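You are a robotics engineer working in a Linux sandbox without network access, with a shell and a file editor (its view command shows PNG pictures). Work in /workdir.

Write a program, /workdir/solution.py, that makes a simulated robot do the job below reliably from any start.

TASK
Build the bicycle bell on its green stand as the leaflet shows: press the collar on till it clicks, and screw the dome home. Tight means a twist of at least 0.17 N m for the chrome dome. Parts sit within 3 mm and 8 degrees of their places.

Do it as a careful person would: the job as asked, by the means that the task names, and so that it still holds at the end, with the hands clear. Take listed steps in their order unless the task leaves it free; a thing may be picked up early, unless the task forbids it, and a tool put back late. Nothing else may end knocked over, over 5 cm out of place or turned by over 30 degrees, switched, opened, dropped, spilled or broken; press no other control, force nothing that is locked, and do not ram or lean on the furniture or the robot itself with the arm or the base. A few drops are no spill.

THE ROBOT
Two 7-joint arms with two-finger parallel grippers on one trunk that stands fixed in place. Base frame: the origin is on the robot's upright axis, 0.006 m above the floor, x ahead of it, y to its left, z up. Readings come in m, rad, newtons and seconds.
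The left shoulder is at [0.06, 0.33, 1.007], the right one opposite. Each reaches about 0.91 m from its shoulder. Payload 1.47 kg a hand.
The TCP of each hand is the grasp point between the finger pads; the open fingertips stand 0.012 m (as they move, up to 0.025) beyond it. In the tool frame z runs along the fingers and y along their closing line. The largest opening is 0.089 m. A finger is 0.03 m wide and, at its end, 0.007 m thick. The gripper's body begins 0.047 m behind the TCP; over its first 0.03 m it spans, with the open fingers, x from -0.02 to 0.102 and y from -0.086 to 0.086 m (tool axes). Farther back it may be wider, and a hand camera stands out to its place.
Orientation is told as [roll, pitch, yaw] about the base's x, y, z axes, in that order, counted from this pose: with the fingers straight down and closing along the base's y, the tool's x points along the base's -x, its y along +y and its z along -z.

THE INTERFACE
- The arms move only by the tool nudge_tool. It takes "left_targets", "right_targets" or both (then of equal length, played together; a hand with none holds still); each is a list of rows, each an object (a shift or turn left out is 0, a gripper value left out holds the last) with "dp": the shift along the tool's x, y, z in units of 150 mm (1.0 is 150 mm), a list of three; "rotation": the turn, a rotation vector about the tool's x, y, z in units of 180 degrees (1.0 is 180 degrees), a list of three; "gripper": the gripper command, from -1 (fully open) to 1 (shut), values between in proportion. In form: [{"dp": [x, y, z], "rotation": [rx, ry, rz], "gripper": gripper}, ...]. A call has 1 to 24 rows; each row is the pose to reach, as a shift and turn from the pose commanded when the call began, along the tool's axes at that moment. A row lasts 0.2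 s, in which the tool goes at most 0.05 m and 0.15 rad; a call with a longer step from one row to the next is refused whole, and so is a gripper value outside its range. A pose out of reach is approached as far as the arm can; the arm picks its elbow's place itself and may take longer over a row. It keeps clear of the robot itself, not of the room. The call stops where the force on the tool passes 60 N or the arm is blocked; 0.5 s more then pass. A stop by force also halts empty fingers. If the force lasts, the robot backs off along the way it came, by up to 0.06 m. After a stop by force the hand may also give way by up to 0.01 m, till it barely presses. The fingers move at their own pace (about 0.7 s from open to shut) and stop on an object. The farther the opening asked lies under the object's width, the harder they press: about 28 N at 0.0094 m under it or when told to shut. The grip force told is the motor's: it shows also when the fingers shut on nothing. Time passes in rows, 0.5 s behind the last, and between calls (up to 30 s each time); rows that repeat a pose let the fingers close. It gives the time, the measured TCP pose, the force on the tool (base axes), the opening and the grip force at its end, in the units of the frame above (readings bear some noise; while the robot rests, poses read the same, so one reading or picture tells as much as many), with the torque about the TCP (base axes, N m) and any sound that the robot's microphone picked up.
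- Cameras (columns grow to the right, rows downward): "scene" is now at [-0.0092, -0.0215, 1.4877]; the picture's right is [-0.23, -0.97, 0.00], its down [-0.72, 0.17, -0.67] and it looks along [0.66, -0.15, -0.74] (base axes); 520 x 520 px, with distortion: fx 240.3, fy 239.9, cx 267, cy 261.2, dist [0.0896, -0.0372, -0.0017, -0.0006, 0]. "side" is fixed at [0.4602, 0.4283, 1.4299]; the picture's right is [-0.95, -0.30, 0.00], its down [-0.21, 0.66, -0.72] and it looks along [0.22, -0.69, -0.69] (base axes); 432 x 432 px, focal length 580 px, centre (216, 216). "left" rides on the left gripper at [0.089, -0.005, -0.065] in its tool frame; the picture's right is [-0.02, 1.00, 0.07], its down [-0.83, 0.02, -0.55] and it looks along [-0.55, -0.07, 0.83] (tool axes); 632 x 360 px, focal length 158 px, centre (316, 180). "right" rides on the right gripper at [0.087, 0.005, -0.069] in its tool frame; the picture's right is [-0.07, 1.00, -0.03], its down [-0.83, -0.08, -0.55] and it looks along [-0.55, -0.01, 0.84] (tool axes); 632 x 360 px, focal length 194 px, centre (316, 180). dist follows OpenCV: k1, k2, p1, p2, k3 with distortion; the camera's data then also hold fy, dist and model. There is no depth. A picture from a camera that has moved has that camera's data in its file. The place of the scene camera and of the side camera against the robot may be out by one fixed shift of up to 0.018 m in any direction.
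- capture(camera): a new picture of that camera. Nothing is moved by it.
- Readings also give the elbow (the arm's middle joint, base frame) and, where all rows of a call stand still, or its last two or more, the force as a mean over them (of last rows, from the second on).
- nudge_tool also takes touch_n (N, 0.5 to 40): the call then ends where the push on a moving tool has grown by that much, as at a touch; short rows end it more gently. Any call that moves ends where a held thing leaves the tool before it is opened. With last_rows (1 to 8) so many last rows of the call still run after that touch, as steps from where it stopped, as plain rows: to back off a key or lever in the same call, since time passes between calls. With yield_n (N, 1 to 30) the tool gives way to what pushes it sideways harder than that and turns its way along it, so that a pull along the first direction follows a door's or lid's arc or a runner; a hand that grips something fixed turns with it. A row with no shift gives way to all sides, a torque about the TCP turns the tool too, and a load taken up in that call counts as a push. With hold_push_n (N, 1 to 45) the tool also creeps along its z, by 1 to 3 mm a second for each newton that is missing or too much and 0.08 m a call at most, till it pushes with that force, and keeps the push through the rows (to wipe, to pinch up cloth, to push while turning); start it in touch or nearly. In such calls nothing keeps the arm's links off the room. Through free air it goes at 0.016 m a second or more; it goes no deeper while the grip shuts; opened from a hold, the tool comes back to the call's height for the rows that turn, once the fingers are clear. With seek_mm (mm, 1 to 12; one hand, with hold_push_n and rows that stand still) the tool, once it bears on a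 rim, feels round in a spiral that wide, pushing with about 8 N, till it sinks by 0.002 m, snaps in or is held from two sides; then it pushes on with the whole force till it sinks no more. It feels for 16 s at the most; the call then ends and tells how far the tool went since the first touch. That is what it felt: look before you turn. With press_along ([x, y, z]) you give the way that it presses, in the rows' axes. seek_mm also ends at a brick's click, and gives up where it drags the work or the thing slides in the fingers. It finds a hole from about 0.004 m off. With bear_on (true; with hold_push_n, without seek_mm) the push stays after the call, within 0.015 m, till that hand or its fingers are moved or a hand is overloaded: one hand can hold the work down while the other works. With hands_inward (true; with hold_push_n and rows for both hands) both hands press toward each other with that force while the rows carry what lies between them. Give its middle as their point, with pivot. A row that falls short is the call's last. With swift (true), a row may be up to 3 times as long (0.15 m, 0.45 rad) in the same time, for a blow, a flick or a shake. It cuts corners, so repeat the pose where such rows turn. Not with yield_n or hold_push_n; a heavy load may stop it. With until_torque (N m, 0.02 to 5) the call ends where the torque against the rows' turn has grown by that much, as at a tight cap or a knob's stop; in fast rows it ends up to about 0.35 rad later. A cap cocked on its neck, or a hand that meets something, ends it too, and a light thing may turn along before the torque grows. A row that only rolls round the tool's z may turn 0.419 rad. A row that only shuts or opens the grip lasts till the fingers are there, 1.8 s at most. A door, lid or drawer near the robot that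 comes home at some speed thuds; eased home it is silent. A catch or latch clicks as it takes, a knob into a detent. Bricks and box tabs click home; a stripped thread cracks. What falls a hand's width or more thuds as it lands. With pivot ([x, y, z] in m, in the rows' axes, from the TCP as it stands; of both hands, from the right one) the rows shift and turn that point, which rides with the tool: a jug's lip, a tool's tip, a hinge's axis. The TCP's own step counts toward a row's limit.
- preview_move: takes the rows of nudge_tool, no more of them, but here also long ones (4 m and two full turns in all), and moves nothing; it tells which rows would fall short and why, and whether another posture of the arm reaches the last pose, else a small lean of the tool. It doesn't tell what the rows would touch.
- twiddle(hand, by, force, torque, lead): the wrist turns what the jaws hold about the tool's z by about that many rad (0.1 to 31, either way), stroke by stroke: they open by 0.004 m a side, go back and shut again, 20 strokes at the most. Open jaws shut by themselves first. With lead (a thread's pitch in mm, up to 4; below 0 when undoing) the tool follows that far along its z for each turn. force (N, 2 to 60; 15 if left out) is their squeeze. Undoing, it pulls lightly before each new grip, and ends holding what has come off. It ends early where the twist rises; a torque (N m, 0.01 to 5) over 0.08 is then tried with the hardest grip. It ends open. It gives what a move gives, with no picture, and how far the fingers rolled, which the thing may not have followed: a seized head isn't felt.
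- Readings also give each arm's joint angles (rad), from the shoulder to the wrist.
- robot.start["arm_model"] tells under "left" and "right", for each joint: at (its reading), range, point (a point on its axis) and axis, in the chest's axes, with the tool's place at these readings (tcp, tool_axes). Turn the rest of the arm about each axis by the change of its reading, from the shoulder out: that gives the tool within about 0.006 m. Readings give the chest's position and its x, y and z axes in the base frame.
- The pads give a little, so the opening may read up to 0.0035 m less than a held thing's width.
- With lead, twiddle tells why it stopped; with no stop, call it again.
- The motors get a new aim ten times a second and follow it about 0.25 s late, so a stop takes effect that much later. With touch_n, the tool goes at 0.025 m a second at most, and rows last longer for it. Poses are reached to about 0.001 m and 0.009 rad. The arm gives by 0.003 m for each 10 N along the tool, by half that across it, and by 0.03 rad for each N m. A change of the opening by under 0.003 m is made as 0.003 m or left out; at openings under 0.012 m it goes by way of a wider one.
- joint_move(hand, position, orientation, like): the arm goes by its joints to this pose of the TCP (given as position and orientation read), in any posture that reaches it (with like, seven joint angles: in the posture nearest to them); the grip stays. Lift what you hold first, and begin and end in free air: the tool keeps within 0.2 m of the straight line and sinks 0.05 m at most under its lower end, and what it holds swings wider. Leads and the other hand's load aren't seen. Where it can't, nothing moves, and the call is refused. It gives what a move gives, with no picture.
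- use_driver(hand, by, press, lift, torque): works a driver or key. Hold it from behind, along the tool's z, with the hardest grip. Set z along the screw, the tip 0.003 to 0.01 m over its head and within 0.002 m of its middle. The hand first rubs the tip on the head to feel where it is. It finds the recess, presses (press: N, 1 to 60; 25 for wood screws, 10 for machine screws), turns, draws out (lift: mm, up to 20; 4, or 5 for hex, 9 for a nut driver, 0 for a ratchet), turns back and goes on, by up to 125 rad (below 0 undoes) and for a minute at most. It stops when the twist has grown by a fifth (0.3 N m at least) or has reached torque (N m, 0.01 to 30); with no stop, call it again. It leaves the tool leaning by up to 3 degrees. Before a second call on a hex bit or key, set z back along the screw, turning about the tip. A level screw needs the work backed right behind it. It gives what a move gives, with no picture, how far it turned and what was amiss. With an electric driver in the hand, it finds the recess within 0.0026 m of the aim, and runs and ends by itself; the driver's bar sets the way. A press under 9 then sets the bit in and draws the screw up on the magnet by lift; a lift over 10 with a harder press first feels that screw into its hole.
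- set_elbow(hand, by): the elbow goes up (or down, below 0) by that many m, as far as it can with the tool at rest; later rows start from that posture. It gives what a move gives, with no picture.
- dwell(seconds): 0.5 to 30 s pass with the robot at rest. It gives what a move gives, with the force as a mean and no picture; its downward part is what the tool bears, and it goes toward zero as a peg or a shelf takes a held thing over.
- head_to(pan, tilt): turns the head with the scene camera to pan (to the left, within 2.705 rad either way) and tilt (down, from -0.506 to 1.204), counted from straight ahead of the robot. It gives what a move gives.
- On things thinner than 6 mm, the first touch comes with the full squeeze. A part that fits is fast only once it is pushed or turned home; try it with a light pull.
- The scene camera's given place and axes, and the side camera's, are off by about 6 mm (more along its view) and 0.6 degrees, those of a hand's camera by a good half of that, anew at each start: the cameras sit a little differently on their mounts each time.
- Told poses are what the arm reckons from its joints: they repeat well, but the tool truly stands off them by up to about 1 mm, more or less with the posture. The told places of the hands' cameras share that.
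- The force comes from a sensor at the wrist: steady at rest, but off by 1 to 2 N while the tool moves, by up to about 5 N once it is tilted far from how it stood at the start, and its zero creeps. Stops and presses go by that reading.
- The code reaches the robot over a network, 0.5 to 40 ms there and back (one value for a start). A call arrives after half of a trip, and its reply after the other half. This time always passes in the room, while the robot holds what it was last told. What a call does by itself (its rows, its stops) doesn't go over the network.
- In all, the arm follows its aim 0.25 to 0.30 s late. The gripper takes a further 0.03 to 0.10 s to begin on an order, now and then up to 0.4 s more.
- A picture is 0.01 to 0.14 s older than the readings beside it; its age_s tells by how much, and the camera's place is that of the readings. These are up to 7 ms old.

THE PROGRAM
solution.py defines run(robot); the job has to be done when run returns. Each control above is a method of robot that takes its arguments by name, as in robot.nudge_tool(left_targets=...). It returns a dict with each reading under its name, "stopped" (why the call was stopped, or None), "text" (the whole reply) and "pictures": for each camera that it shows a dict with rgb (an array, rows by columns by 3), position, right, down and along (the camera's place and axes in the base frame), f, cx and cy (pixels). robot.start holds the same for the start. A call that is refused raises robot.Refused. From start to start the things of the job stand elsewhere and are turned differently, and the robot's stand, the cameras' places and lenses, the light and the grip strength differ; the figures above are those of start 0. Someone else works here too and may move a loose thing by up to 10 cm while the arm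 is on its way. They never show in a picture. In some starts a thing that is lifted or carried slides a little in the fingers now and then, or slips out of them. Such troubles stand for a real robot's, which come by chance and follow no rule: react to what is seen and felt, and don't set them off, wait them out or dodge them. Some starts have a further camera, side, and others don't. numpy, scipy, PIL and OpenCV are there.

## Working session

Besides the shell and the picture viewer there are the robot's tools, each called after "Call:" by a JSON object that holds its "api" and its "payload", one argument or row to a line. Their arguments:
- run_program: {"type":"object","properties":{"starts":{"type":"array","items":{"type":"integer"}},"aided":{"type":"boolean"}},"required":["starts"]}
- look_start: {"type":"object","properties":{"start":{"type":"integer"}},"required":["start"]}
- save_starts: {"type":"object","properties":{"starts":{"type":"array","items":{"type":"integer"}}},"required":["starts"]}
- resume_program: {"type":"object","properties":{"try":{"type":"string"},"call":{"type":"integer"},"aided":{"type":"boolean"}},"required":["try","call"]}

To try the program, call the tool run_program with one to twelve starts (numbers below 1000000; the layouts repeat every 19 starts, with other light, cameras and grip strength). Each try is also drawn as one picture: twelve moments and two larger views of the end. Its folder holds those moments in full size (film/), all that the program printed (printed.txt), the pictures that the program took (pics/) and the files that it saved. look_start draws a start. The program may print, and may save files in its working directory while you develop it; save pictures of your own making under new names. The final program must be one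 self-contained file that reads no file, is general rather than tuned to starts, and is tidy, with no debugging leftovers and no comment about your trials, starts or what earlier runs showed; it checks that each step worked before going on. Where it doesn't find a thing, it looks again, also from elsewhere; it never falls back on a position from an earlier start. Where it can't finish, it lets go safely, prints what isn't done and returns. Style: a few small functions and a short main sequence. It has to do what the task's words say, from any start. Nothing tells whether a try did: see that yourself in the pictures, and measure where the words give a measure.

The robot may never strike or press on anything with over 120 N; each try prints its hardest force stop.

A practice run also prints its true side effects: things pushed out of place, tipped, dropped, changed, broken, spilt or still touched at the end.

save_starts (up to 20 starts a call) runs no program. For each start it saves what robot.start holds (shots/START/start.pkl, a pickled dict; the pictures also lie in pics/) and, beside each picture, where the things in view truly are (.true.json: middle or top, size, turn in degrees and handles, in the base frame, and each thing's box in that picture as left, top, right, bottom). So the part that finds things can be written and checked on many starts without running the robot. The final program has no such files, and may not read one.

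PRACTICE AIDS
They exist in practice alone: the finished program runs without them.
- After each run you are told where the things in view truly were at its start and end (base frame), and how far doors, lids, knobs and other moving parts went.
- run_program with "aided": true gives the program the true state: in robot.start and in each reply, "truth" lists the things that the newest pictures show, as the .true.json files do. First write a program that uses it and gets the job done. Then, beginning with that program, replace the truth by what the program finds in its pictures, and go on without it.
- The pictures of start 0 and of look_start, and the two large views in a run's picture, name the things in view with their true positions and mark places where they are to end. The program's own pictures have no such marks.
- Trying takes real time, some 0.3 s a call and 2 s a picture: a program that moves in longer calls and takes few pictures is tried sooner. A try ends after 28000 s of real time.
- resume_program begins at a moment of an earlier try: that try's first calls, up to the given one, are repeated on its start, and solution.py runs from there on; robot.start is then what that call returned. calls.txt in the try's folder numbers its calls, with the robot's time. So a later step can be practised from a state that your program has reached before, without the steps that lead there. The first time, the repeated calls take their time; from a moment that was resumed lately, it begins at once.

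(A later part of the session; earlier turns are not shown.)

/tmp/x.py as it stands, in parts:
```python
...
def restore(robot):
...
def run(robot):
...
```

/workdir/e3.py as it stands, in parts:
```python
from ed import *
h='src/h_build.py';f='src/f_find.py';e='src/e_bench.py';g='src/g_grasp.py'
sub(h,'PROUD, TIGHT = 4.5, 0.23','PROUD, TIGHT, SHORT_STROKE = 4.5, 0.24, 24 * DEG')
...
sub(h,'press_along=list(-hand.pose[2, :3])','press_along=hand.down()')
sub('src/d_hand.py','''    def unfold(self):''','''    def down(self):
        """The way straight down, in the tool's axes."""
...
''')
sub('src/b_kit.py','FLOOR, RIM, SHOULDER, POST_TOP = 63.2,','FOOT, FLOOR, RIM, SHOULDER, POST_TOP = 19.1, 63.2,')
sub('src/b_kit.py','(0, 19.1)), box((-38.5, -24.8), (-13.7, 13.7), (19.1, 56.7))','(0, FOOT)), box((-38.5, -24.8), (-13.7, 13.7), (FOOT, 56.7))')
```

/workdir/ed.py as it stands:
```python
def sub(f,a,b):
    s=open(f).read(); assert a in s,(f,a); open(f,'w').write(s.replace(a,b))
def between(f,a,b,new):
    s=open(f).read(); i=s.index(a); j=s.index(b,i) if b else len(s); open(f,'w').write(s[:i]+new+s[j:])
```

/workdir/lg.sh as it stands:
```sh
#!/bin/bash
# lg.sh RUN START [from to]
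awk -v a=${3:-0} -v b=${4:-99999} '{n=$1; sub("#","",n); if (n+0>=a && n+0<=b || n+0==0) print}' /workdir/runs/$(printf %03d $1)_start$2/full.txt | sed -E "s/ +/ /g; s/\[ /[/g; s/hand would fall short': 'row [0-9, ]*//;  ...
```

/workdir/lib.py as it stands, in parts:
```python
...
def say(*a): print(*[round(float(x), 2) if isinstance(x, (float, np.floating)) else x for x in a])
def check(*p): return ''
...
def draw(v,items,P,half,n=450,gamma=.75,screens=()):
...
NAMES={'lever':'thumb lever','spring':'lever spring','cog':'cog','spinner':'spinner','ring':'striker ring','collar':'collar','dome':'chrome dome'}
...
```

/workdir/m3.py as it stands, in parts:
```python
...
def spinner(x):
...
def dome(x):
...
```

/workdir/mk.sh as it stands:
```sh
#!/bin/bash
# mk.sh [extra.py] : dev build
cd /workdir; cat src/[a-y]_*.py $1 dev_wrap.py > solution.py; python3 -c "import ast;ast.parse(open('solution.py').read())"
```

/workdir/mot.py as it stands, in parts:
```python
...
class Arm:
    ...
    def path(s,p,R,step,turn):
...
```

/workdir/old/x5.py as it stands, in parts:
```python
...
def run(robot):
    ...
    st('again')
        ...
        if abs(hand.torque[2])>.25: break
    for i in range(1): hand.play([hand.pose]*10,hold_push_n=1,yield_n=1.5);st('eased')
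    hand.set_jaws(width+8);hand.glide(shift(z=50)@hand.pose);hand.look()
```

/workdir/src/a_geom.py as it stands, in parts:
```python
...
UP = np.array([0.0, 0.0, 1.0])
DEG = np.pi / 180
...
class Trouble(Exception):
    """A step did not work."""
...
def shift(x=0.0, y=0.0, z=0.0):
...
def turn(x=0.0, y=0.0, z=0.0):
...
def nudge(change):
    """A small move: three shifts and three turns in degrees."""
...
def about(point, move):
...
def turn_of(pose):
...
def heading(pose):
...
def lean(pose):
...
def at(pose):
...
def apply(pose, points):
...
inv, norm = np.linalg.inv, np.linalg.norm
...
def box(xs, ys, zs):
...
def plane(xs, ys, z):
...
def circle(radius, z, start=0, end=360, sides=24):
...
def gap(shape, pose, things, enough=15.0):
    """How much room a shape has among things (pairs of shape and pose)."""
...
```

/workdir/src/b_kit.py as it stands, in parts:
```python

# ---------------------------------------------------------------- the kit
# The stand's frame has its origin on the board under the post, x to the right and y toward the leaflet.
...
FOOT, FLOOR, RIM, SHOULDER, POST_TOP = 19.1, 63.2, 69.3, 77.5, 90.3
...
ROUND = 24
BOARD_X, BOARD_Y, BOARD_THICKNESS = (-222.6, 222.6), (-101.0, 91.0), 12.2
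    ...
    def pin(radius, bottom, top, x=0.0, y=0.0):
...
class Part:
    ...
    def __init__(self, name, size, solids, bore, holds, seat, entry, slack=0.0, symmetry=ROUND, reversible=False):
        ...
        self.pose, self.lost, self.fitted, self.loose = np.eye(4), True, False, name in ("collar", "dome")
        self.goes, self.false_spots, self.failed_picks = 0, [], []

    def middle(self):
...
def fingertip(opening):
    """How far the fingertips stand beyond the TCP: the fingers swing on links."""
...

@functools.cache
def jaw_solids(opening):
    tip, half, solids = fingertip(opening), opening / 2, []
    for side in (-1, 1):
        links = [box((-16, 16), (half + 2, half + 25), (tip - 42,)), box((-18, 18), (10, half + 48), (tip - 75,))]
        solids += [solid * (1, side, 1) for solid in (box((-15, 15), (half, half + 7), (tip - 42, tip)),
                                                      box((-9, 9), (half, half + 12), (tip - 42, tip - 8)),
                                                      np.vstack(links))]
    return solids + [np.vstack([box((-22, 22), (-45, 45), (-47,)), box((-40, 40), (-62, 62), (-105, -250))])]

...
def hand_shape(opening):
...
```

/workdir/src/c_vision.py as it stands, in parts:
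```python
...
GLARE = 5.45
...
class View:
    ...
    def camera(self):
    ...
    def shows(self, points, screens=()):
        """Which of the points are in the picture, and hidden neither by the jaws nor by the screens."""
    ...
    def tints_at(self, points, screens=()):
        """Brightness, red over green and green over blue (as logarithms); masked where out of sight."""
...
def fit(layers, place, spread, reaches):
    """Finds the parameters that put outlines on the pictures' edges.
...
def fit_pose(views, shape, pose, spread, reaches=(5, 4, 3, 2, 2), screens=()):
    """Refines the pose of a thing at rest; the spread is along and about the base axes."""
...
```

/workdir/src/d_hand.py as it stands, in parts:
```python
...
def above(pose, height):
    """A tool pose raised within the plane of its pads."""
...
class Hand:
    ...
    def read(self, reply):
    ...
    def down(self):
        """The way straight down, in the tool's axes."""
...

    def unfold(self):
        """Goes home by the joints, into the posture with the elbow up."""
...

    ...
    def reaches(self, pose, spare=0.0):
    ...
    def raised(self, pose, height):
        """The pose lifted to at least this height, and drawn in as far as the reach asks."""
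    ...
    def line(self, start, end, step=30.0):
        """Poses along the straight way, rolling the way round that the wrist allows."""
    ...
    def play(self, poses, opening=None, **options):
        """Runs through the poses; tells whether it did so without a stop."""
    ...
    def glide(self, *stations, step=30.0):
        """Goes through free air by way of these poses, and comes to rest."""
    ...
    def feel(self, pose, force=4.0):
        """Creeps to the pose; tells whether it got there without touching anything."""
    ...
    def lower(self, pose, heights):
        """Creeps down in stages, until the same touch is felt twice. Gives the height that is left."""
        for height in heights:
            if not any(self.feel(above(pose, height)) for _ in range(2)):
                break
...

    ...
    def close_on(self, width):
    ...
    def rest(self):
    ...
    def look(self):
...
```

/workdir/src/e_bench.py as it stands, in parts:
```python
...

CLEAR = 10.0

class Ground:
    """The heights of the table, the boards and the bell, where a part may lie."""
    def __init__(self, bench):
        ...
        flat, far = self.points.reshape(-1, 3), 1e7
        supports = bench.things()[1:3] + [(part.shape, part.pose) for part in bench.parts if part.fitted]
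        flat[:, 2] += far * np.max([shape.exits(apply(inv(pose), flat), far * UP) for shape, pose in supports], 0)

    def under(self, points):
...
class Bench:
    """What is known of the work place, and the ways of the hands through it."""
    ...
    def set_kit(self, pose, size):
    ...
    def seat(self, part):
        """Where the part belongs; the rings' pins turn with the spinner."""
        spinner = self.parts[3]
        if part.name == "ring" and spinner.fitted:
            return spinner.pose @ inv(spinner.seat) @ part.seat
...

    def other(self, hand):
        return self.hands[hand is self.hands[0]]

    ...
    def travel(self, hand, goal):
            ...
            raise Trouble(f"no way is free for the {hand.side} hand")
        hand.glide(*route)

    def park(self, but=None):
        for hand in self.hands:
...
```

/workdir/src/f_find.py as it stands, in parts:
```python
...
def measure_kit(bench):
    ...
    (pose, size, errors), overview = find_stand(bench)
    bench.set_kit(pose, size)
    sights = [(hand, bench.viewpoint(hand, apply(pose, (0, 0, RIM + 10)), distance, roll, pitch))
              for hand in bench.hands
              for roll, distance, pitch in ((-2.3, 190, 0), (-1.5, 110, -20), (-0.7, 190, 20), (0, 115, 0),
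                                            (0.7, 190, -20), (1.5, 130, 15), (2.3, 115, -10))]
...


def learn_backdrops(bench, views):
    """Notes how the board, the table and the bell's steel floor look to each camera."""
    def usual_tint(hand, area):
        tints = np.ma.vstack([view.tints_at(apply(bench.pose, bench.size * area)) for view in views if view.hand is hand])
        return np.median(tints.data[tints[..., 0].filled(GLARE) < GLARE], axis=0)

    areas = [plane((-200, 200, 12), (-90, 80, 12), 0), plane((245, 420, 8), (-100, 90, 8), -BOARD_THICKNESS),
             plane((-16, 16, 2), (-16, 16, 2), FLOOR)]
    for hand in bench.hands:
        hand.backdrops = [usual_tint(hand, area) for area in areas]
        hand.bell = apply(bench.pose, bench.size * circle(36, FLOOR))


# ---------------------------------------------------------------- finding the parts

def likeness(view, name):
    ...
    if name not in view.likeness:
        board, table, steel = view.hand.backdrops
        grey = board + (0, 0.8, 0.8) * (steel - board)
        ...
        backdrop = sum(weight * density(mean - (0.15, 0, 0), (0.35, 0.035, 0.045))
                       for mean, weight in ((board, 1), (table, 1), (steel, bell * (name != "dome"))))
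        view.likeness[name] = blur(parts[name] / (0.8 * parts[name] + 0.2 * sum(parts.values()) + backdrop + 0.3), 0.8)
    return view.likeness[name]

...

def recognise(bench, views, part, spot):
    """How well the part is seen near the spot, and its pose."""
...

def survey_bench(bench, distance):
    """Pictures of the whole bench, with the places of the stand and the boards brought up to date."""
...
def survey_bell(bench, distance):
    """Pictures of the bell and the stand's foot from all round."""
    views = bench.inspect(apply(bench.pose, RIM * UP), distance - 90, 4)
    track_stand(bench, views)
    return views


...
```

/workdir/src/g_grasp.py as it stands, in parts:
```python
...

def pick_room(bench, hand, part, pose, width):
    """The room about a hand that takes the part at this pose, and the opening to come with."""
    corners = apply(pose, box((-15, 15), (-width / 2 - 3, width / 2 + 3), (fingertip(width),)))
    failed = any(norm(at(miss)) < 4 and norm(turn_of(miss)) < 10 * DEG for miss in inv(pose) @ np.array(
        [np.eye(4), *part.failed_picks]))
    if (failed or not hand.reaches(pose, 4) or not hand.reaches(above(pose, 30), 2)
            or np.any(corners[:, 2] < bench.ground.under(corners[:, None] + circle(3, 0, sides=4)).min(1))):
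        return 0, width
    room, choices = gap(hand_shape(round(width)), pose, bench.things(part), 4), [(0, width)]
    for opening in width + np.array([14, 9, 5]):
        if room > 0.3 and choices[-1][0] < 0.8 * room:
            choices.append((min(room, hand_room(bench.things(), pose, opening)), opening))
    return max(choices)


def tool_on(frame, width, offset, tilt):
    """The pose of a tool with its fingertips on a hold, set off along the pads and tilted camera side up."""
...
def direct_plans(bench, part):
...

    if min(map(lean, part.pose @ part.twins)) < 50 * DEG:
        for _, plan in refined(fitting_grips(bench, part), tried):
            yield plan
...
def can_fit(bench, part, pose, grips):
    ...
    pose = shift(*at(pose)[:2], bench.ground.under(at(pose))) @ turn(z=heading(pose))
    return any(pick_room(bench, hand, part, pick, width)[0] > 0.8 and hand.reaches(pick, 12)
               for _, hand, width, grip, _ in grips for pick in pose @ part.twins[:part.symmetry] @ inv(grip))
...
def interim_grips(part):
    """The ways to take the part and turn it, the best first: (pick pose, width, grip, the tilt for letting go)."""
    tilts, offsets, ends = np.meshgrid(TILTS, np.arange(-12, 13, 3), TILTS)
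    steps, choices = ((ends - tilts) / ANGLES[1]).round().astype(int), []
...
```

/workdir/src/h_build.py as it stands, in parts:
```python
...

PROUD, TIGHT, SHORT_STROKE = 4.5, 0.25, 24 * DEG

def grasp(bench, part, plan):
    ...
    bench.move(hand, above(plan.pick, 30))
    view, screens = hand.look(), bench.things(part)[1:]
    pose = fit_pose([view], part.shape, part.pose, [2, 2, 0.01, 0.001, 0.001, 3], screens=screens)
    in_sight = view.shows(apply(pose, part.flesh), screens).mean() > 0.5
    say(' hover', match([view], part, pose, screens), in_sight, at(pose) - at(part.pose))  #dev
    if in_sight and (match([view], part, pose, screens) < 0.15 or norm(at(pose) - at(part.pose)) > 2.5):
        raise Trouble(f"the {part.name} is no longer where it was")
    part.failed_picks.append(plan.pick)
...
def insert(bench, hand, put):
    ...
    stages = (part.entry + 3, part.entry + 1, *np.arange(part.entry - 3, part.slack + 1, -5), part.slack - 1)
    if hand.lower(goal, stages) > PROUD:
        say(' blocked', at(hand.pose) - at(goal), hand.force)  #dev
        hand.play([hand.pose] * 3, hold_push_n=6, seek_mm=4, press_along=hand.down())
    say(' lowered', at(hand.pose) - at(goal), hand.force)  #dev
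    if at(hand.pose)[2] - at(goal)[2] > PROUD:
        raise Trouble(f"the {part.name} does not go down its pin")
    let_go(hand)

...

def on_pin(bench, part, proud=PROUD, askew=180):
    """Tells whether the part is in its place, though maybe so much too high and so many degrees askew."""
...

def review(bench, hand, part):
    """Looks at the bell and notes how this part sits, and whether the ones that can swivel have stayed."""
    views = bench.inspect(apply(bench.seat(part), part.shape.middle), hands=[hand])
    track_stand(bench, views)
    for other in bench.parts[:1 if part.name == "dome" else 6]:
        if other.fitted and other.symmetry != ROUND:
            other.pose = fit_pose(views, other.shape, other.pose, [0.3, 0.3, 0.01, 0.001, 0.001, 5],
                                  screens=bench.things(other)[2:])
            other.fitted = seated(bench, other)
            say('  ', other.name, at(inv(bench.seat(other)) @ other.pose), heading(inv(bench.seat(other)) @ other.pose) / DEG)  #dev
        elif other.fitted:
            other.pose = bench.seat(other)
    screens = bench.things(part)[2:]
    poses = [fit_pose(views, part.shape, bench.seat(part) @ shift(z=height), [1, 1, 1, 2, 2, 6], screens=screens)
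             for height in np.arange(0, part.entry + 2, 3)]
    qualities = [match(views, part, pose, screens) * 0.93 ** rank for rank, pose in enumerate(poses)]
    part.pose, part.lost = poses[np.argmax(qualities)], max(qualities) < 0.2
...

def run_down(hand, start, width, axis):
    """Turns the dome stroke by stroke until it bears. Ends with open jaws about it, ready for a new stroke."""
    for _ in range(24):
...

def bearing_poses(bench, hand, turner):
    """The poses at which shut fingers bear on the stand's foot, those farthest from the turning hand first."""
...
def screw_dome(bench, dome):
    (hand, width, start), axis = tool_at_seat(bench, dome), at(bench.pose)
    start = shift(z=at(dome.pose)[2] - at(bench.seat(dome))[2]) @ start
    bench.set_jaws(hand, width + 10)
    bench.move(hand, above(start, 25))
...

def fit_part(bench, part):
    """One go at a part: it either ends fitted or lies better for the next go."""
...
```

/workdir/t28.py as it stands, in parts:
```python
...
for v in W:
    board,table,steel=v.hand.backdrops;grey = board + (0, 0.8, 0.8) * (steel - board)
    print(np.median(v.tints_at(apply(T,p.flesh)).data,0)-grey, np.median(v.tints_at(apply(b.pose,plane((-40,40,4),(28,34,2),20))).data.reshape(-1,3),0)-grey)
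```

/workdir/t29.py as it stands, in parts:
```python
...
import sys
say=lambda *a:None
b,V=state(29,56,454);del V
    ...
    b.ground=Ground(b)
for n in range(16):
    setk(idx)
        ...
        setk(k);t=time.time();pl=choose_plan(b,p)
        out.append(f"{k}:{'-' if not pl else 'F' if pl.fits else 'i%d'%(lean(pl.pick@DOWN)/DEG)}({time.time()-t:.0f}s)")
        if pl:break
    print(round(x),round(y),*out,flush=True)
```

Call:
{"api": "resume_program", "payload": {
  "try": "029_start40",
  "call": 517,
  "aided": true
}}

```text
start 40: the program ran to its end; ended at 1095 s after 10 calls; force stops 0; side effects: bell dome is still touched; picture: runs/030_start40/film.png
truly, at the start (base frame, m): thumb lever middle [0.611, 0.049, 0.759], turned -175.0 degrees; lever spring middle [0.682, -0.127, 0.77], turned 141.0 degrees; cog middle [0.613, -0.117, 0.77], turned -116.0 degrees; spinner middle [0.704, -0.037, 0.77], turned -151.0 degrees; striker ring middle [0.586, -0.273, 0.77], turned -84.0 degrees; striker ring middle [0.579, -0.319, 0.77], turned 96.0 degrees; collar middle [0.655, -0.283, 0.77], turned 82.0 degrees; chrome dome middle [0.687, -0.366, 0.771], turned -40.0 degrees; black lock nut middle [0.609, 0.119, 0.77], turned -96.0 degrees; lock washer middle [0.605, 0.174, 0.771], turned -96.0 degrees; hub cone middle [0.669, 0.113, 0.771], turned -96.0 degrees; snap ring middle [0.666, 0.188, 0.771], turned -96.0 degrees; bell base middle [0.637, -0.201, 0.802], turned -98.0 degrees; hub sprocket middle [0.658, 0.278, 0.77], turned -96.0 degrees; driver middle [0.74, 0.116, 0.772], turned -96.0 degrees; bicycle bell board middle [0.634, -0.2, 0.761], turned -98.0 degrees
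truly, at the end (base frame, m): thumb lever middle [0.61, -0.19, 0.828], turned -102.0 degrees; lever spring middle [0.612, -0.197, 0.824], turned 94.0 degrees; cog middle [0.624, -0.215, 0.823], turned -169.0 degrees; spinner middle [0.628, -0.203, 0.828], turned -108.0 degrees; striker ring middle [0.632, -0.187, 0.833], turned -113.0 degrees; striker ring middle [0.622, -0.218, 0.833], turned 55.0 degrees; collar middle [0.628, -0.203, 0.835], turned 42.0 degrees; chrome dome middle [0.628, -0.204, 0.837], turned 112.0 degrees; bell base middle [0.626, -0.203, 0.802], turned -105.0 degrees; bicycle bell board middle [0.637, -0.197, 0.761], turned -98.0 degrees; leaflet middle [0.855, -0.259, 0.876], turned -95.0 degrees; lock washer middle [0.605, 0.174, 0.771], turned -96.0 degrees; black lock nut middle [0.609, 0.119, 0.77], turned -96.0 degrees; hub cone middle [0.669, 0.113, 0.771], turned -96.0 degrees; snap ring middle [0.666, 0.188, 0.771], turned -96.0 degrees; driver middle [0.74, 0.116, 0.772], turned -96.0 degrees
built before [ 638.44 -201.25  852.46] [ 0.7 -0.7  0.5] (array([ 0., -1.,  5.]), 1)
built None [-0.0077, -0.0051, -0.0002] 14
built after [ 631.04 -206.05  850.16] [ 0.1 -5.5  6.9] (array([0., 1., 3.]), 0)
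built None [-0.0029, 0.0027, -0.0001] 17
built after [ 628.44 -203.35  850.06] [2.4 3.7 4.6] (array([ 0., -1.,  2.]), 0)
```

```bash
cd /workdir; for s in 54 55; do W=200 ./lg.sh 29 $s | grep -B7 -A2 "Trouble" | grep -v stand; echo ======; done
```

```text
#609 stroke 845.77 [0.3 0.5 0.7] -50.0 -27.56
#613 bearing [(31, (-32, 15, 62, -80)), (30, (-32, 0, 62, -80)), (27, (-32, 0, 56, -80)), (26, (-32, 0, 62, -60))]
 #619 nudge_tool row 10: touch {} 
#620 bears [0.5 -0.51 -0.25] [-7.1 5.2 15.1] 0.0 [0.86 -0.07 0.35]
#621 closed 48.5 58.9 [-0.5 -1.4 11. ]
#622 eased [-0.2 -0.41 0.35] [0. 0.8 0.5] 0.0 [-0.2 0.18 0.22]
#623 up [-0.4 0.19 5.45] [-0.3 0.7 -0.5]
Trouble: the jaws closed to 48 mm on a part of 59 mm
#643 confirm dome 0.63 [0.3 0.7 70.2] lean 0 | true d [-0.7 -0.3 -0.1] tilt 0
#649 closed 57.6 58.9 [-0.8 -0.2 -0.3]
======
#176 lever [0.17 0.26 -0.44] 0.76
#176 review spring [0.42 0.31 0.23 0.15] [0.76 0.01 -0.71] 0.4 [-2.3 -16. 60.4] lean 0 | true d [-0.3 0. 0.6] tilt 0
#186 confirm cog 0.38 [-81.2 -37.7 4.7] lean 0 | true d [0.2 0.7 0.3] tilt 0
#189 plan cog left FIT w 16.86 30.86 tilt [-7. -7.] ends 0 at [13. 0. 59.] yaw -168 grip [6. 0. 30.] room 4
#193 hover 0.43 True [-0.67 -0.09 0. ]
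#199 closed 0.0 16.86 [0.9 0.4 4.5]
Trouble: the jaws closed to 0 mm on a part of 17 mm
 #201 nudge_tool row 3: the held thing left the tool; the commanded pose is now the {} 
#215 confirm cog 0.43 [-80.4 -38.6 4.7] lean 0 | true d [0.1 0.4 0.3] tilt 0
--
#695 closed 55.2 55.26 [-0.1 0.5 -0.3]
#696 stroke 839.07 [1.4 3. 1.2] 0.0 -89.73
#700 closed 55.2 55.26 [-0.2 0.5 -0.6]
#701 stroke 839.37 [-1.1 1.2 2.3] -20.0 -89.62
#705 closed 55.2 55.26 [0.1 0.4 -0.5]
#706 stroke 839.57 [2.4 2. 1.6] -10.0 -89.73
#710 closed 46.4 55.26 [-3. -0.4 10.4]
Trouble: the jaws closed to 46 mm on a part of 55 mm
#727 confirm dome 0.51 [0.1 -0.6 65.9] lean 0 | true d [0.3 1.1 1.4] tilt 0
#733 closed 54.8 55.26 [-0.2 0.4 -0.6]
======
```

```bash
cd /workdir && python3 - <<'E'
from ed import sub,between
# --- planner: cheap first test against the height map
between('src/g_grasp.py','def pick_room','def tool_on','''def pick_room(bench, hand, part, pose, width):
    """The room about a hand that takes the part at this pose, and the opening to come with."""
    cores = apply(pose, finger_cores(width))
    if (np.any(cores[:, 2] < bench.ground.under(cores))
            or not hand.reaches(pose, 4) or not hand.reaches(above(pose, 30), 2)
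            or any(norm(at(miss)) < 4 and norm(turn_of(miss)) < 10 * DEG
                   for miss in (inv(pose) @ failed for failed in part.failed_picks))):
        return 0, width
    room, choices = gap(hand_shape(round(width)), pose, bench.things(part), 4), [(0, width)]
    for opening in width + np.array([14, 9, 5]):
        if room > 0.3 and choices[-1][0] < 0.8 * room:
            choices.append((min(room, hand_room(bench.things(), pose, opening)), opening))
    return max(choices)


''')
sub('src/b_kit.py','''@functools.cache
def jaw_solids''','''@functools.cache
def finger_cores(opening):
    """Points well inside the ends of the fingers."""
    across = np.outer((-1, 1), opening / 2 + np.array([3, 5, 7])).ravel()
    return box(np.linspace(-13.5, 13.5, 15), across, fingertip(opening) - np.array([0.5, 4, 10]))


@functools.cache
def jaw_solids''')
# --- the stand's green as a backdrop
between('src/f_find.py','def learn_backdrops','# -------','''def learn_backdrops(bench, views):
    """Notes how the board, the table, the bell's steel floor and the stand's foot look to each camera."""
    def usual_tint(hand, area):
        points = apply(bench.pose, bench.size * area + 0.2 * UP)
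        tints = np.ma.vstack([view.tints_at(points, [(bench.stand, bench.pose)]) for view in views if view.hand is hand])
        return np.median(tints.data[tints[..., 0].filled(GLARE) < GLARE], axis=0)

    areas = [plane((-200, 200, 12), (-90, 80, 12), 0), plane((245, 420, 8), (-100, 90, 8), -BOARD_THICKNESS),
             plane((-16, 16, 2), (-16, 16, 2), FLOOR), plane((-42, 43, 4), (-32, 33, 4), FOOT)]
    for hand in bench.hands:
        hand.backdrops = [usual_tint(hand, area) for area in areas]
        hand.bell = apply(bench.pose, bench.size * circle(36, FLOOR))


''')
sub('src/f_find.py','board, table, steel = view','board, table, steel, green = view')
sub('src/f_find.py','''(steel, bell * (name != "dome"))))
''','''(steel, bell * (name != "dome"))))
        backdrop += density(green, (0.4, 0.07, 0.06))
''')
sub('src/f_find.py','''    bench.set_kit(pose, size)
    sights =''','''    bench.set_kit(pose, size)
    for hand in bench.hands:
        hand.glide(hand.home)
    sights =''')
E
sed -i 's/board,table,steel=/board,table,steel,_=/' t28.py; python3 t28.py | head -4; cat reg.sh
```

```text
[[array([4.95, 0.08, 0.26], dtype=float32), array([4.48, 0.14, 0.46], dtype=float32), array([ 4.9 , -0.01,  0.11], dtype=float32), array([ 4.61, -0.26,  0.19], dtype=float32)], [array([4.96, 0.09, 0.26], dtype=float32), array([4.44, 0.14, 0.48], dtype=float32), array([4.98, 0.02, 0.09], dtype=float32), array([ 4.59, -0.21,  0.15], dtype=float32)]]
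[array([ 58., -44.,   6.]), array([ 60., -74.,   6.]), array([-20., -34.,  73.]), array([-30.,   0.,  70.])]
0.6351532596347924 [ 68.01 -51.6    5.41] 85.64697562042741
[-0.81 -0.08 -0.22] [-0.29 -0.21  0.03]
export OMP_NUM_THREADS=1 OPENBLAS_NUM_THREADS=1; (python3 t16.py 20:0 21:2 20:3 20:4 20:7 20:8 20:10 15:3 > /tmp/a.txt &  python3 t16.py 15:1 15:5 15:6 15:11 15:16 15:17 > /tmp/b.txt; wait); cat /tmp/a.txt /tmp/b.txt
```

```bash
cd /workdir && cat > /tmp/p.py <<'E'
import cProfile,pstats,sys
sys.path.insert(0,'/workdir');sys.argv=['t29.py','4']
src=open('/workdir/t29.py').read().replace('range(16)','range(2)')
cProfile.run(src,'/tmp/prof');pstats.Stats('/tmp/prof').sort_stats('cumtime').print_stats(16)
E
timeout 550 python3 /tmp/p.py | cut -c1-150
```

```text
(no output)
```

```bash
cd /workdir && cat > /tmp/p.py <<'E'
import cProfile,pstats,sys
sys.path.insert(0,'/workdir');sys.argv=['t29.py','4']
src=open('/workdir/t29.py').read().replace('range(16)','range(1)').replace('if pl:break','break')
cProfile.run(src,'/tmp/prof');pstats.Stats('/tmp/prof').sort_stats('cumtime').print_stats(22)
E
OMP_NUM_THREADS=1 timeout 550 python3 /tmp/p.py | cut -c1-150
```

```text
-7 13 4:-(11s)
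Tue Jan  5 10:38:16 2027    /tmp/prof

         7530985 function calls (7499771 primitive calls) in 13.695 seconds

   Ordered by: cumulative time
   List reduced from 2320 to 22 due to restriction <22>

   ncalls  tottime  percall  cumtime  percall filename:lineno(function)
    410/1    0.003    0.000   13.696   13.696 {built-in method builtins.exec}
        1    0.000    0.000   10.922   10.922 /workdir/src/g_grasp.py:220(choose_plan)
   129/19    0.001    0.000    7.667    0.404 /workdir/src/g_grasp.py:25(refined)
      189    0.015    0.000    7.544    0.040 /workdir/src/g_grasp.py:69(tried)
27634/12045    0.005    0.000    7.398    0.001 {built-in method builtins.min}
     2364    0.003    0.000    7.388    0.003 /workdir/src/g_grasp.py:74(<genexpr>)
     3284    0.083    0.000    7.379    0.002 /workdir/src/a_geom.py:153(gap)
     1576    0.004    0.000    7.365    0.005 /workdir/src/g_grasp.py:35(hand_room)
    56350    1.553    0.000    6.778    0.000 /workdir/src/a_geom.py:147(distances)
        1    0.000    0.000    5.913    5.913 /workdir/src/g_grasp.py:84(direct_plans)
        2    0.025    0.012    5.008    2.504 /workdir/src/g_grasp.py:208(interim_plans)
    56394    4.368    0.000    4.368    0.000 {method 'reduceat' of 'numpy.ufunc' objects}
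        1    0.000    0.000    2.338    2.338 /workdir/lib.py:46(state)
        1    0.004    0.004    2.229    2.229 /workdir/lib.py:24(views)
    57912    0.106    0.000    2.004    0.000 /workdir/src/g_grasp.py:44(pick_room)
        2    0.000    0.000    1.979    0.990 /workdir/src/g_grasp.py:138(resting_places)
    58164    0.342    0.000    1.473    0.000 /workdir/src/e_bench.py:18(under)
      201    0.859    0.004    1.114    0.006 /workdir/src/c_vision.py:27(__init__)
    27650    0.093    0.000    1.091    0.000 /workdir/src/g_grasp.py:192(interim_grips)
   208434    1.019    0.000    1.019    0.000 {method 'reduce' of 'numpy.ufunc' objects}
   115874    0.033    0.000    0.965    0.000 {method 'min' of 'numpy.ndarray' objects}
```

```bash
cd /workdir && cat > /tmp/p.py <<'E'
import sys,faulthandler
faulthandler.dump_traceback_later(60,exit=True)
sys.path.insert(0,'/workdir');sys.argv=['t29.py','4']
exec(open('/workdir/t29.py').read())
E
OMP_NUM_THREADS=1 timeout 550 python3 /tmp/p.py 2>&1 | cut -c1-150
```

```text
Timeout (0:01:00)!
Thread 0x00007fcb83f2a780 (most recent call first):
  File "/workdir/src/a_geom.py", line 150 in distances
  File "/workdir/src/a_geom.py", line 159 in gap
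  File "/workdir/src/g_grasp.py", line 40 in hand_room
  File "/workdir/src/g_grasp.py", line 55 in pick_room
  File "/workdir/src/g_grasp.py", line 134 in <genexpr>
  File "/workdir/src/g_grasp.py", line 134 in can_fit
  File "/workdir/src/g_grasp.py", line 159 in resting_puts
  File "/workdir/src/g_grasp.py", line 216 in interim_plans
  File "/workdir/src/g_grasp.py", line 224 in choose_plan
  File "<string>", line 21 in <module>
  File "/tmp/p.py", line 4 in <module>
```

```bash
cd /workdir && python3 - <<'E'
from ed import sub,between
sub('src/g_grasp.py','pick, width)[0] > 0.8 and hand.reaches(pick, 12)','pick, width)[0] > 0.5 and hand.reaches(pick, 12)')
sub('src/g_grasp.py','np.arange(-12, 13, 3), TILTS)','np.arange(-15, 16, 3), TILTS)')
E
sed -i 's/^say=lambda \*a:None/import lib;lib.say=lambda *a:None/' t29.py
sed -i "s/'i%d'%(lean(pl.pick@DOWN)\/DEG)/'i%d,o%d'%(lean(pl.pick@DOWN)\/DEG,apply(pl.grip,p.shape.middle)[0])/" t29.py
export OMP_NUM_THREADS=1; (timeout 500 python3 t29.py 4 > /tmp/a.txt &) ; timeout 500 python3 t29.py 6 > /tmp/b.txt; sleep 30; paste /tmp/a.txt /tmp/b.txt
```

```text
-7 13 4:-(10s) 3:i48,o-16(8s)	-7 13 6:-(14s) 5:-(14s) 4:-(14s) 3:F(15s)
-16 -4 4:-(11s) 3:-(11s) 2:-(11s) 1:i47,o-16(9s)	-16 -4 6:-(14s) 5:-(13s) 4:-(14s) 3:i59,o-17(20s)
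-13 -10 4:-(10s) 3:-(10s) 2:-(10s) 1:-(11s) 0:i35,o-16(11s)	-13 -10 6:-(14s) 5:-(13s) 4:-(14s) 3:-(18s) 2:-(17s) 1:i41,o-16(18s)
5 18 4:-(12s) 3:-(11s) 2:-(13s) 1:-(14s) 0:-(13s)	5 12 6:-(14s) 5:i18,o15(15s)
6 16 4:-(10s) 3:-(9s) 2:i53,o-16(10s)	5 18 6:-(15s) 5:-(15s) 4:-(15s) 3:-(17s) 2:-(23s) 1:-(22s) 0:-(20s)
0 11 4:-(10s) 3:i30,o16(9s)	6 16 6:-(13s) 5:i30,o16(14s)
-14 13 4:-(12s) 3:-(16s) 2:-(16s) 1:-(16s) 0:-(15s)	0 11 6:i18,o15(12s)
-13 6 4:-(10s) 3:i41,o-13(8s)	-14 13 6:-(14s) 5:-(14s) 4:-(15s) 3:i59,o-14(26s)
-15 -1 4:-(12s) 3:i53,o-16(8s)	
-10 -3 4:-(10s) 3:i29,o-16(10s)	
-17 6 4:-(10s) 3:-(15s) 2:-(15s) 1:i18,o-15(14s)	
-5 10 4:-(10s) 3:i30,o-13(7s)	
-11 12 4:-(10s) 3:i41,o-13(10s)	
4 15 4:-(11s) 3:-(10s) 2:i53,o-16(8s)	
```

```bash
cd /workdir && python3 - <<'E'
import re
from ed import sub,between
# ---- bench
sub('src/e_bench.py','''[(part.shape, part.pose) for part in bench.parts if part.fitted]
        flat''','''[(part.shape, part.pose) for part in bench.parts[:3] if part.fitted]
        flat''')
between('src/e_bench.py','''        if part.name == "ring" and spinner.fitted:''','''    def other(''','''        if part.name == "ring" and self.on_pin(spinner):
            return spinner.pose @ inv(spinner.seat) @ part.seat
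        return self.pose @ part.seat

    def on_pin(self, part, proud=PROUD, askew=180):
        """Tells whether the part is in its place, though maybe so much too high and so many degrees askew."""
        return not part.lost and any(
            norm(at(error)[:2]) < 1.8 and abs(at(error)[2]) < proud and lean(error) < 6.5 * DEG
            and (part.symmetry == ROUND or abs(heading(error)) <= askew * DEG)
            for error in inv(self.seat(part)) @ part.pose @ part.twins)

    def seated(self, part):
        return self.on_pin(part, 2, 5)

    def astray(self, part):
        """Tells whether the part has fallen into the bell."""
        x, y, z = apply(inv(self.pose), part.middle()) / self.size
        return np.hypot(x, y) < 28 and z > FLOOR - 3 and not (part.fitted or self.on_pin(part))

''')
sub('src/e_bench.py','CLEAR = 10.0','CLEAR, PROUD = 10.0, 4.5')
sub('src/e_bench.py','''        hand.glide(*route)

    def park''','''        hand.glide(*route, step=20 if hand.load else 30)

    def park''')
# ---- finding
sub('src/f_find.py','''def survey_bench(''','''def swivelled_pose(views, part, screens):
    """The pose of a part that may have turned on its pin."""
    poses = np.array([part.pose @ turn(z=angle * DEG) for angle in sorted(range(-90, 90, 3), key=abs)])
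    covers = colour_cover(views, part, poses)
    start = poses[np.argmax(covers > covers.max() - 0.03)]
    change = fit([(view, part.shape, screens) for view in views], lambda change: [start @ nudge(change)] * len(views),
                 [0.15, 0.15, 0.01, 0.001, 0.001, 3], (4, 3, 2, 2))
    return start @ turn(z=change[5] * DEG)


def track_fitted(bench, views):
    """Sees whether the fitted parts that can swivel or jump off have stayed in their places."""
    for part in [part for part in bench.parts if part.fitted]:
        screens = bench.things(part)[2:]
        part.pose = bench.seat(part) if part.symmetry == ROUND else swivelled_pose(views, part, screens)
        if part.name == "ring" and in_sight(views, part, part.pose, screens):
            part.lost = match(views, part, part.pose, screens) < 0.15
        part.fitted = bench.seated(part)
        if part.name in ('lever', 'spinner', 'ring'): say('  ', part.name, heading(inv(bench.seat(part)) @ part.pose) / DEG, match(views, part, part.pose, screens), part.fitted)  #dev
    bench.ground = Ground(bench)


def survey_bench(''')
sub('src/f_find.py','''def recognise(''','''def in_sight(views, part, pose, screens):
    return np.mean([view.shows(apply(pose, part.flesh), screens) for view in views]) > 0.5


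def recognise(''')
sub('src/f_find.py','''distance - 90, 4)
    track_stand(bench, views)
''','''distance - 90, 4)
    track_stand(bench, views)
    track_fitted(bench, views)
''')
# ---- planning
sub('src/g_grasp.py','''    if min(map(lean, part.pose @ part.twins)) < 50 * DEG:
        for _, plan''','''    others = [other for other in bench.parts if other is not part]
    due = all(other.fitted for other in others[:bench.parts.index(part)]) and not any(map(bench.astray, others))
    # A slight lean of the dome is hard to see, so it is fitted from even ground only.
    unsure = part.name == "dome" and (lean(part.pose) > 5 * DEG or
                                      np.ptp(bench.ground.under(part.middle() + circle(40 * bench.size, 0))) > 1)
    if due and not unsure and min(map(lean, part.pose @ part.twins)) < 50 * DEG:
        for _, plan''')
# ---- building
f='src/h_build.py'
sub(f,'PROUD, TIGHT, SHORT_STROKE = 4.5, 0.25, 24 * DEG','TIGHT, SHORT_STROKE = 0.25, 24 * DEG')
between(f,'def on_pin(','# -------','''def review(bench, hand, part):
    """Looks at the bell and notes how this part sits, and whether the others have stayed."""
    views = bench.inspect(apply(bench.seat(part), part.shape.middle), hands=[hand])
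    track_stand(bench, views)
    screens = bench.things(part)[2:]
    poses = [fit_pose(views, part.shape, bench.seat(part) @ shift(z=height), [1, 1, 1, 2, 2, 6], screens=screens)
             for height in np.arange(0, part.entry + 2, 3)]
    qualities = [match(views, part, pose, screens) * 0.93 ** rank for rank, pose in enumerate(poses)]
    part.pose, part.lost = poses[np.argmax(qualities)], max(qualities) < (0.36 if part.name == "dome" else 0.2)
    say('review', part.name, np.array(qualities), at(inv(bench.seat(part)) @ part.pose), heading(inv(bench.seat(part)) @ part.pose) / DEG, check(part))  #dev
    track_fitted(bench, views)
    if part.lost:
        raise Trouble(f"the {part.name} is not on its pin")


''')
sub(f,'''    view, screens = hand.look(), bench.things(part)[1:]
    pose = fit_pose([view], part.shape, part.pose, [2, 2, 0.01, 0.001, 0.001, 3], screens=screens)
    in_sight = view.shows(apply(pose, part.flesh), screens).mean() > 0.5
    say(' hover', match([view], part, pose, screens), in_sight, at(pose) - at(part.pose))  #dev
    if in_sight and (match([view], part, pose, screens) < 0.15 or norm(at(pose) - at(part.pose)) > 2.5):
''','''    views, screens = [hand.look()], bench.things(part)[1:]
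    pose = fit_pose(views, part.shape, part.pose, [2, 2, 0.01, 0.001, 0.001, 3], screens=screens)
    gone = match(views, part, pose, screens) < 0.15 or norm(at(pose) - at(part.pose)) > 2.5
    say(' hover', match(views, part, pose, screens), in_sight(views, part, pose, screens), at(pose) - at(part.pose))  #dev
    if gone and in_sight(views, part, pose, screens):
''')
sub(f,'''    if hand.lower(goal, stages) > PROUD:
''','''    hand.lower(goal, stages)
    if part.name == "dome":
        say(' touched', at(hand.pose) - at(goal), hand.force)  #dev
        hand.play([shift(*offset) @ hand.pose for offset in circle(0.8, 0, sides=12)] + [hand.pose] * 3,
                  hold_push_n=4, press_along=hand.down())
    if at(hand.pose)[2] - at(goal)[2] > PROUD:
''')
between(f,'def run_down(','def bearing_poses','''def run_down(hand, dome, start, width, axis):
    """Turns the dome stroke by stroke until it bears. Ends with open jaws about it, ready for a new stroke."""
    for _ in range(24):
        hand.close_on(width)
        free = hand.play([shift(z=-1.2) @ about(axis, turn(z=-angle)) @ start
                          for angle in np.linspace(0, STROKE, 14)[1:]], until_torque=0.06)
        say(' stroke', at(hand.pose)[2] - at(start)[2], hand.force, hand.torque[2] * 1000, heading(hand.pose @ inv(start)) / DEG)  #dev
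        hand.set_jaws(width + 8)
        hand.glide(above(start, 1.5))
        hand.feel(start)
        if not free:
            return
        dome.turned += STROKE
    raise Trouble("the dome does not draw down")


''')
sub(f,'''    start = shift(z=at(dome.pose)[2] - at(bench.seat(dome))[2]) @ start
''','')
sub(f,'''    run_down(hand, start, width, axis)
''','''    run_down(hand, dome, start, width, axis)
    if dome.turned < 2 * np.pi:
        raise Trouble("the dome bears too soon")
''')
sub('src/b_kit.py','''self.goes, self.false_spots, self.failed_picks = 0, [], []''','''self.goes, self.turned, self.false_spots, self.failed_picks = 0, 0.0, [], []''')
between(f,'def fit_part(',None,'''def carry_out(bench, part, plan):
    grasp(bench, part, plan)
    if plan.fits and bench.on_pin(part, 2):
        swivel(plan.hand, plan.put)
        return
    lift(part, plan)
    if plan.fits:
        insert(bench, plan.hand, plan.put)
    elif part.name == "dome" and lean(part.pose) > np.pi / 2:
        turn_over(bench, plan.hand)
    else:
        set_down(bench, plan.hand, plan.put)


def make_room(bench, part):
    """Frees a part that no grip gets at. If it has fallen into the bell, the part that went in last comes off again."""
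    mounted = [other for other in bench.parts if bench.on_pin(other)]
    if not (mounted and bench.astray(part)):
        push_clear(bench, part)
        return
    mounted[-1].fitted = False
    bench.ground = Ground(bench)
    if not (plan := choose_plan(bench, mounted[-1])):
        raise Trouble(f"the {mounted[-1].name} cannot be taken off")
    carry_out(bench, mounted[-1], plan)


def fit_part(bench, part):
    """One go at a part: it either ends fitted or lies better for the next go."""
    locate(bench, part)
    if not (bench.on_pin(part) if part.loose else bench.seated(part)):
        if not (plan := choose_plan(bench, part)):
            make_room(bench, part)
            return
        carry_out(bench, part, plan)
        if plan.fits:
            review(bench, plan.hand, part)
    if part.loose and bench.on_pin(part):
        {"collar": press_collar, "dome": screw_dome}[part.name](bench, part)
    part.fitted = bench.seated(part) and not part.loose


def next_part(bench):
    """The part whose turn it is, unless another one has fallen into the bell."""
    return min((part for part in bench.parts if not part.fitted), key=lambda part: not bench.astray(part), default=None)


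def unfold_arms(bench):
    for hand in bench.hands:
        hand.unfold()


def clear_hands(bench):
    """Lets go safely, backs off and takes both hands home."""
    for hand in bench.hands:
        hand.rest()
        if not hand.load and hand.opening > 1 and hand.reply[hand.side + "_gripper_force"] > 5:
            hand.set_jaws(hand.opening + RELEASE)
        if bench.room(hand, hand.pose) < CLEAR:
            hand.play(hand.line(hand.pose, above(hand.pose, 30), 4), touch_n=10)
        if hand.load:
            put_away(bench, hand)
    for hand in bench.hands:
        if not attempt(Bench.travel, bench, hand, hand.home) and at(hand.pose)[2] < at(hand.home)[2] - 100:
            hand.glide(hand.raised(hand.pose, at(hand.home)[2] - 80))
        hand.unfold()


def attempt(step, bench, *arguments):
    """Runs a step, and tells whether it went without trouble."""
    try:
        step(bench, *arguments)
    except (Trouble, bench.robot.Refused) as trouble:
        print("Trouble:", trouble)
        return False
    return True


def build(bench):
    while (part := next_part(bench)) and part.goes < 16:
        part.goes += 1
        if not attempt(fit_part, bench, part) or any(hand.wound_up() for hand in bench.hands):
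            any(attempt(clear_hands, bench) for _ in range(3))


def run(robot):
    bench = Bench(robot)
    attempt(unfold_arms, bench)
    if any(attempt(measure_kit, bench) for _ in range(3)):
        build(bench)
    any(attempt(clear_hands, bench) for _ in range(3))
    missing = [part.name for part in bench.parts if not part.fitted]
    print("Not done: " + ", ".join(missing) if missing else "The bell is built.")
''')
sub('src/d_hand.py','''    def unfold(self):''','''    def wound_up(self):
        """Tells whether the wrist has flipped over, which leaves it little play."""
        return self.reply[self.side + "_joint angles"][5] < 0

    def unfold(self):''')
E
cat > t30.py <<'E'
# track_fitted on all logged reviews / bell surveys vs truth
from lib import *
import lib,sys
lib.say=lambda *a:None
for a in sys.argv[1:]:
    run,s=a.split(':');b,V=views(run,s);n=[v.n for v in V if 'survey' in v.tag][0];b.pose=V[n].r['stand'];learn_backdrops(b,V[:n]);out=[]
    for key,g in itertools.groupby(V,lambda v:'review' in v.tag or 'survey_bell' in v.tag):
        G=list(g)
        if not key: continue
        W=G[:3];r=W[-1].r;b.pose,b.board_pose=r['stand'],r['board']
        for p,T,f in zip(b.parts,r['parts'],r['fitted']): p.lost=T is None;p.pose=np.eye(4) if T is None else T;p.fitted=f
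        was=[p.fitted for p in b.parts];track_stand(b,W);track_fitted(b,W)
        T={t['name']:t for t in r['truth']};o=f"#{r['call']}"
        for i in (0,3):
            p=b.parts[i]
            if was[i] and NAMES[p.name] in T: o+=' %.0f/%.0f'%((heading(inv(b.seat(p))@p.pose)/DEG+90)%180-90,(T[NAMES[p.name]]['yaw']-heading(b.pose)/DEG+90)%180-90)
        o+=''.join(' r%.2f'%match(W,p,p.pose,b.things(p)[2:]) for p,w in zip(b.parts,was) if w and p.name=='ring' and in_sight(W,p,p.pose,b.things(p)[2:]))
        out.append(o+''.join(' !'+p.name for p,w in zip(b.parts,was) if w and not p.fitted))
    print(a,' | '.join(out),flush=True);del b,V,W,G
E
export OMP_NUM_THREADS=1; timeout 570 python3 t30.py 29:40 29:56 29:39 29:55 29:43 25:12
```

```text
29:40 #156 | #201 -0/-1 | #249 -0/-0 | #296 -0/-0 | #339 -0/-0 -0/-0 | #381 -1/-1 -1/-1 r0.36 | #424 -0/-0 -1/-0 r0.36 r0.28 | #530 -10/-10 -55/-59 !lever !spinner | #572 -59/-59 r0.26 r0.33 !spinner | #687 -1/-2 -5/-61 | #888 -1/-1 -5/-60
29:56 #119 | #167 | #211 0/-0 | #257 0/-0 | #420 1/0 | #460 0/0 87/88 !spinner | #488 0/0 87/88 !spinner | #536 0/0 -89/-89 !spinner | #579 -0/-0 -89/-89 !spinner | #607 0/-0 -89/-89 !spinner | #635 -0/-0 -89/-89 !spinner | #663 0/0 -89/-89 !spinner | #691 0/-0 -89/-89 !spinner | #719 -0/-0 -89/-89 !spinner | #747 0/0 -89/-89 !spinner | #775 0/0 -89/-89 !spinner | #803 0/0 -89/-89 !spinner | #831 0/-0 -89/-89 !spinner | #859 0/-0 -89/-89 !spinner | #887 0/-0 -89/-89 !spinner
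29:39 #160 | #204 1/0 | #251 1/0 | #301 1/0 | #345 0/0 0/0 | #389 0/0 -0/0 r0.30 | #432 0/0 0/0 r0.44 r0.40 | #503 0/0 1/1 r0.35 r0.32 | #544 -0/0 0/0 r0.36 r0.36 | #594 -0/0 0/5
29:55 #127 | #176 0/1 | #250 1/1 | #397 2/1 | #439 1/1 0/-0 | #482 1/1 0/1 r0.31 | #528 1/1 0/1 r0.36 r0.29 | #597 -1/-0 -2/-1 r0.41 r0.33 | #644 -1/-1 -2/-1 | #787 -2/-1 -2/-2
29:43 #176 | #222 -0/-1 | #269 -1/-1 | #318 -1/-0 | #364 -1/-1 0/0 | #406 -1/-1 0/0 r0.35 | #452 -1/-1 0/0 r0.41 r0.38 | #577 -3/-1 -2/0
25:12 #102 | #152 -0/-0 | #198 2/-1 | #244 2/-1 | #286 2/-1 -0/0 | #360 1/-0 0/-0 r0.38 | #404 2/-0 -1/-0 r0.35 r0.38 | #476 1/-0 -0/1 | #621 -4/-3 -0/-78
```

```bash
cd /workdir && python3 - <<'E'
from ed import sub
sub('src/f_find.py','''    for part in [part for part in bench.parts if part.fitted]:
        screens''','''    uncovered = bench.parts[:1] if bench.on_pin(bench.parts[-1]) else bench.parts
    for part in [part for part in uncovered if part.fitted]:
        screens''')
E
cat > rs.sh <<'E'
#!/bin/bash
# rs.sh RUN START CALL ["python line"] : dev build that resumes the build at that call
cd /workdir; python3 st.py $1 $2 $3 > /tmp/x.py; cat >> /tmp/x.py <<F

def run(robot):
    bench = restore(robot)
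    ${4:-pass}
    any(attempt(clear_hands, bench) for _ in range(3))
    build(bench)
    any(attempt(clear_hands, bench) for _ in range(3))
    missing = [part.name for part in bench.parts if not part.fitted]
    print("Not done: " + ", ".join(missing) if missing else "The bell is built.")
F
./mk.sh /tmp/x.py
E
chmod +x rs.sh; ./rs.sh 29 56 444 "bench.parts[4].pose = bench.pose @ shift(10, -10, 90); bench.parts[4].goes = 8"
```

```text
(no output)
```

Call:
{"api": "resume_program", "payload": {
  "try": "029_start56",
  "call": 444,
  "aided": true
}}

```text
start 56: the program ran to its end; ended at 1459 s after 179 calls; force stops 0; side effects: none; picture: runs/031_start56/film.png
truly, at the start (base frame, m): thumb lever middle [0.642, 0.073, 0.77], turned -108.0 degrees; lever spring middle [0.713, -0.048, 0.77], turned 57.0 degrees; cog middle [0.641, -0.042, 0.77], turned 92.0 degrees; spinner middle [0.564, 0.091, 0.758], turned -119.0 degrees; striker ring middle [0.622, -0.205, 0.77], turned 78.0 degrees; striker ring middle [0.618, -0.253, 0.77], turned -92.0 degrees; collar middle [0.696, -0.226, 0.764], turned -86.0 degrees; chrome dome middle [0.675, -0.393, 0.759], turned 3.0 degrees; bell base middle [0.671, -0.127, 0.803], turned -95.0 degrees; bicycle bell board middle [0.667, -0.127, 0.76], turned -95.0 degrees; black lock nut middle [0.605, 0.184, 0.768], turned -91.0 degrees; hub cone middle [0.663, 0.183, 0.77], turned -91.0 degrees; snap ring middle [0.655, 0.255, 0.769], turned -91.0 degrees
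truly, at the end (base frame, m): thumb lever middle [0.651, -0.116, 0.83], turned -95.0 degrees; lever spring middle [0.654, -0.124, 0.826], turned 117.0 degrees; cog middle [0.671, -0.14, 0.825], turned 72.0 degrees; spinner middle [0.667, -0.004, 0.77], turned -125.0 degrees; striker ring middle [0.622, -0.205, 0.77], turned 78.0 degrees; striker ring middle [0.658, -0.138, 0.825], turned -94.0 degrees; collar middle [0.696, -0.226, 0.764], turned -86.0 degrees; chrome dome middle [0.675, -0.393, 0.759], turned 3.0 degrees; black lock nut middle [0.605, 0.184, 0.768], turned -91.0 degrees; hub cone middle [0.663, 0.183, 0.77], turned -91.0 degrees; snap ring middle [0.655, 0.255, 0.769], turned -91.0 degrees; hub sprocket middle [0.64, 0.343, 0.769], turned -91.0 degrees; driver middle [0.733, 0.191, 0.771], turned -91.0 degrees; ball cage middle [0.737, 0.27, 0.77], turned -91.0 degrees; ball ring middle [0.736, 0.353, 0.766], turned -91.0 degrees; axle stand middle [0.708, 0.451, 0.821], turned -91.0 degrees
Trouble: the cog cannot be taken off
Trouble: the cog cannot be taken off
Trouble: the cog cannot be taken off
Trouble: the cog cannot be taken off
Trouble: the cog cannot be taken off
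Trouble: the cog cannot be taken off
Trouble: the cog cannot be taken off
Not done: cog, spinner, ring, ring, collar, dome
```

```bash
cd /workdir && W=200 ./lg.sh 31 56 | head -30; python3 - <<'E'
from lib import *
b,V=views(31,56)
W=[v for v in V if v.r['call']>50][:3];r=[v for v in V if v.r['call']>W[-1].r['call']][0].r
grid([draw(v,[(b.parts[4].shape,r['parts'][4])],apply(r['stand'],(5,-5,65)),35,420) for v in W],3)
E
```

```text
#23 stand 0.66 1 [0.11 -0.04] -0.05
#23 lever 0.53 0.48 True
#23 spinner 87.39 0.5 False
#23 search ring [0.52] [11.5 -14.3 67. ] lean 131 | true d [-0.1 0.7 -1.2] tilt 135
#32 confirm ring 0.56 [11.6 -14.4 67. ] lean 132 | true d [0.1 0.8 -1.1] tilt 135
#35 plan spinner left interim w 43.9 57.9 tilt [48. 41.] ends 6 at [-123. -15. 0.] yaw 60 grip [-24. -0. 29.] room 0.89
#40 hover 0.2 True [-0.32 -0.16 0. ]
#46 closed 42.3 43.9 [2.1 -1.6 0.5]
#47 lifted 42.3 [0. -0.1 0.3]
#52 set down -0.88 [1.1 -1.9 0. ]
#70 confirm ring 0.61 [11.4 -14.6 66.9] lean 132 | true d [0.3 0.6 -1.1] tilt 135
Trouble: the cog cannot be taken off
#86 confirm ring 0.57 [11.4 -11.5 62.9] lean 38 | true d [-0.2 0.8 0.1] tilt 135
Trouble: the cog cannot be taken off
#102 confirm ring 0.59 [11.4 -14.5 66.8] lean 132 | true d [0.2 0.6 -0.9] tilt 135
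Trouble: the cog cannot be taken off
#118 confirm ring 0.61 [11.4 -14.6 67. ] lean 132 | true d [0.2 0.6 -1.2] tilt 135
Trouble: the cog cannot be taken off
#134 confirm ring 0.61 [11.6 -14.6 66.9] lean 132 | true d [0.3 0.9 -1.1] tilt 135
Trouble: the cog cannot be taken off
#150 confirm ring 0.61 [11.4 -14.6 66.9] lean 132 | true d [0.3 0.7 -1.1] tilt 135
Trouble: the cog cannot be taken off
#166 confirm ring 0.57 [11.5 -14.6 66.9] lean 132 | true d [0.3 0.7 -1.1] tilt 135
Trouble: the cog cannot be taken off
Not done: cog, spinner, ring, ring, collar, dome
```

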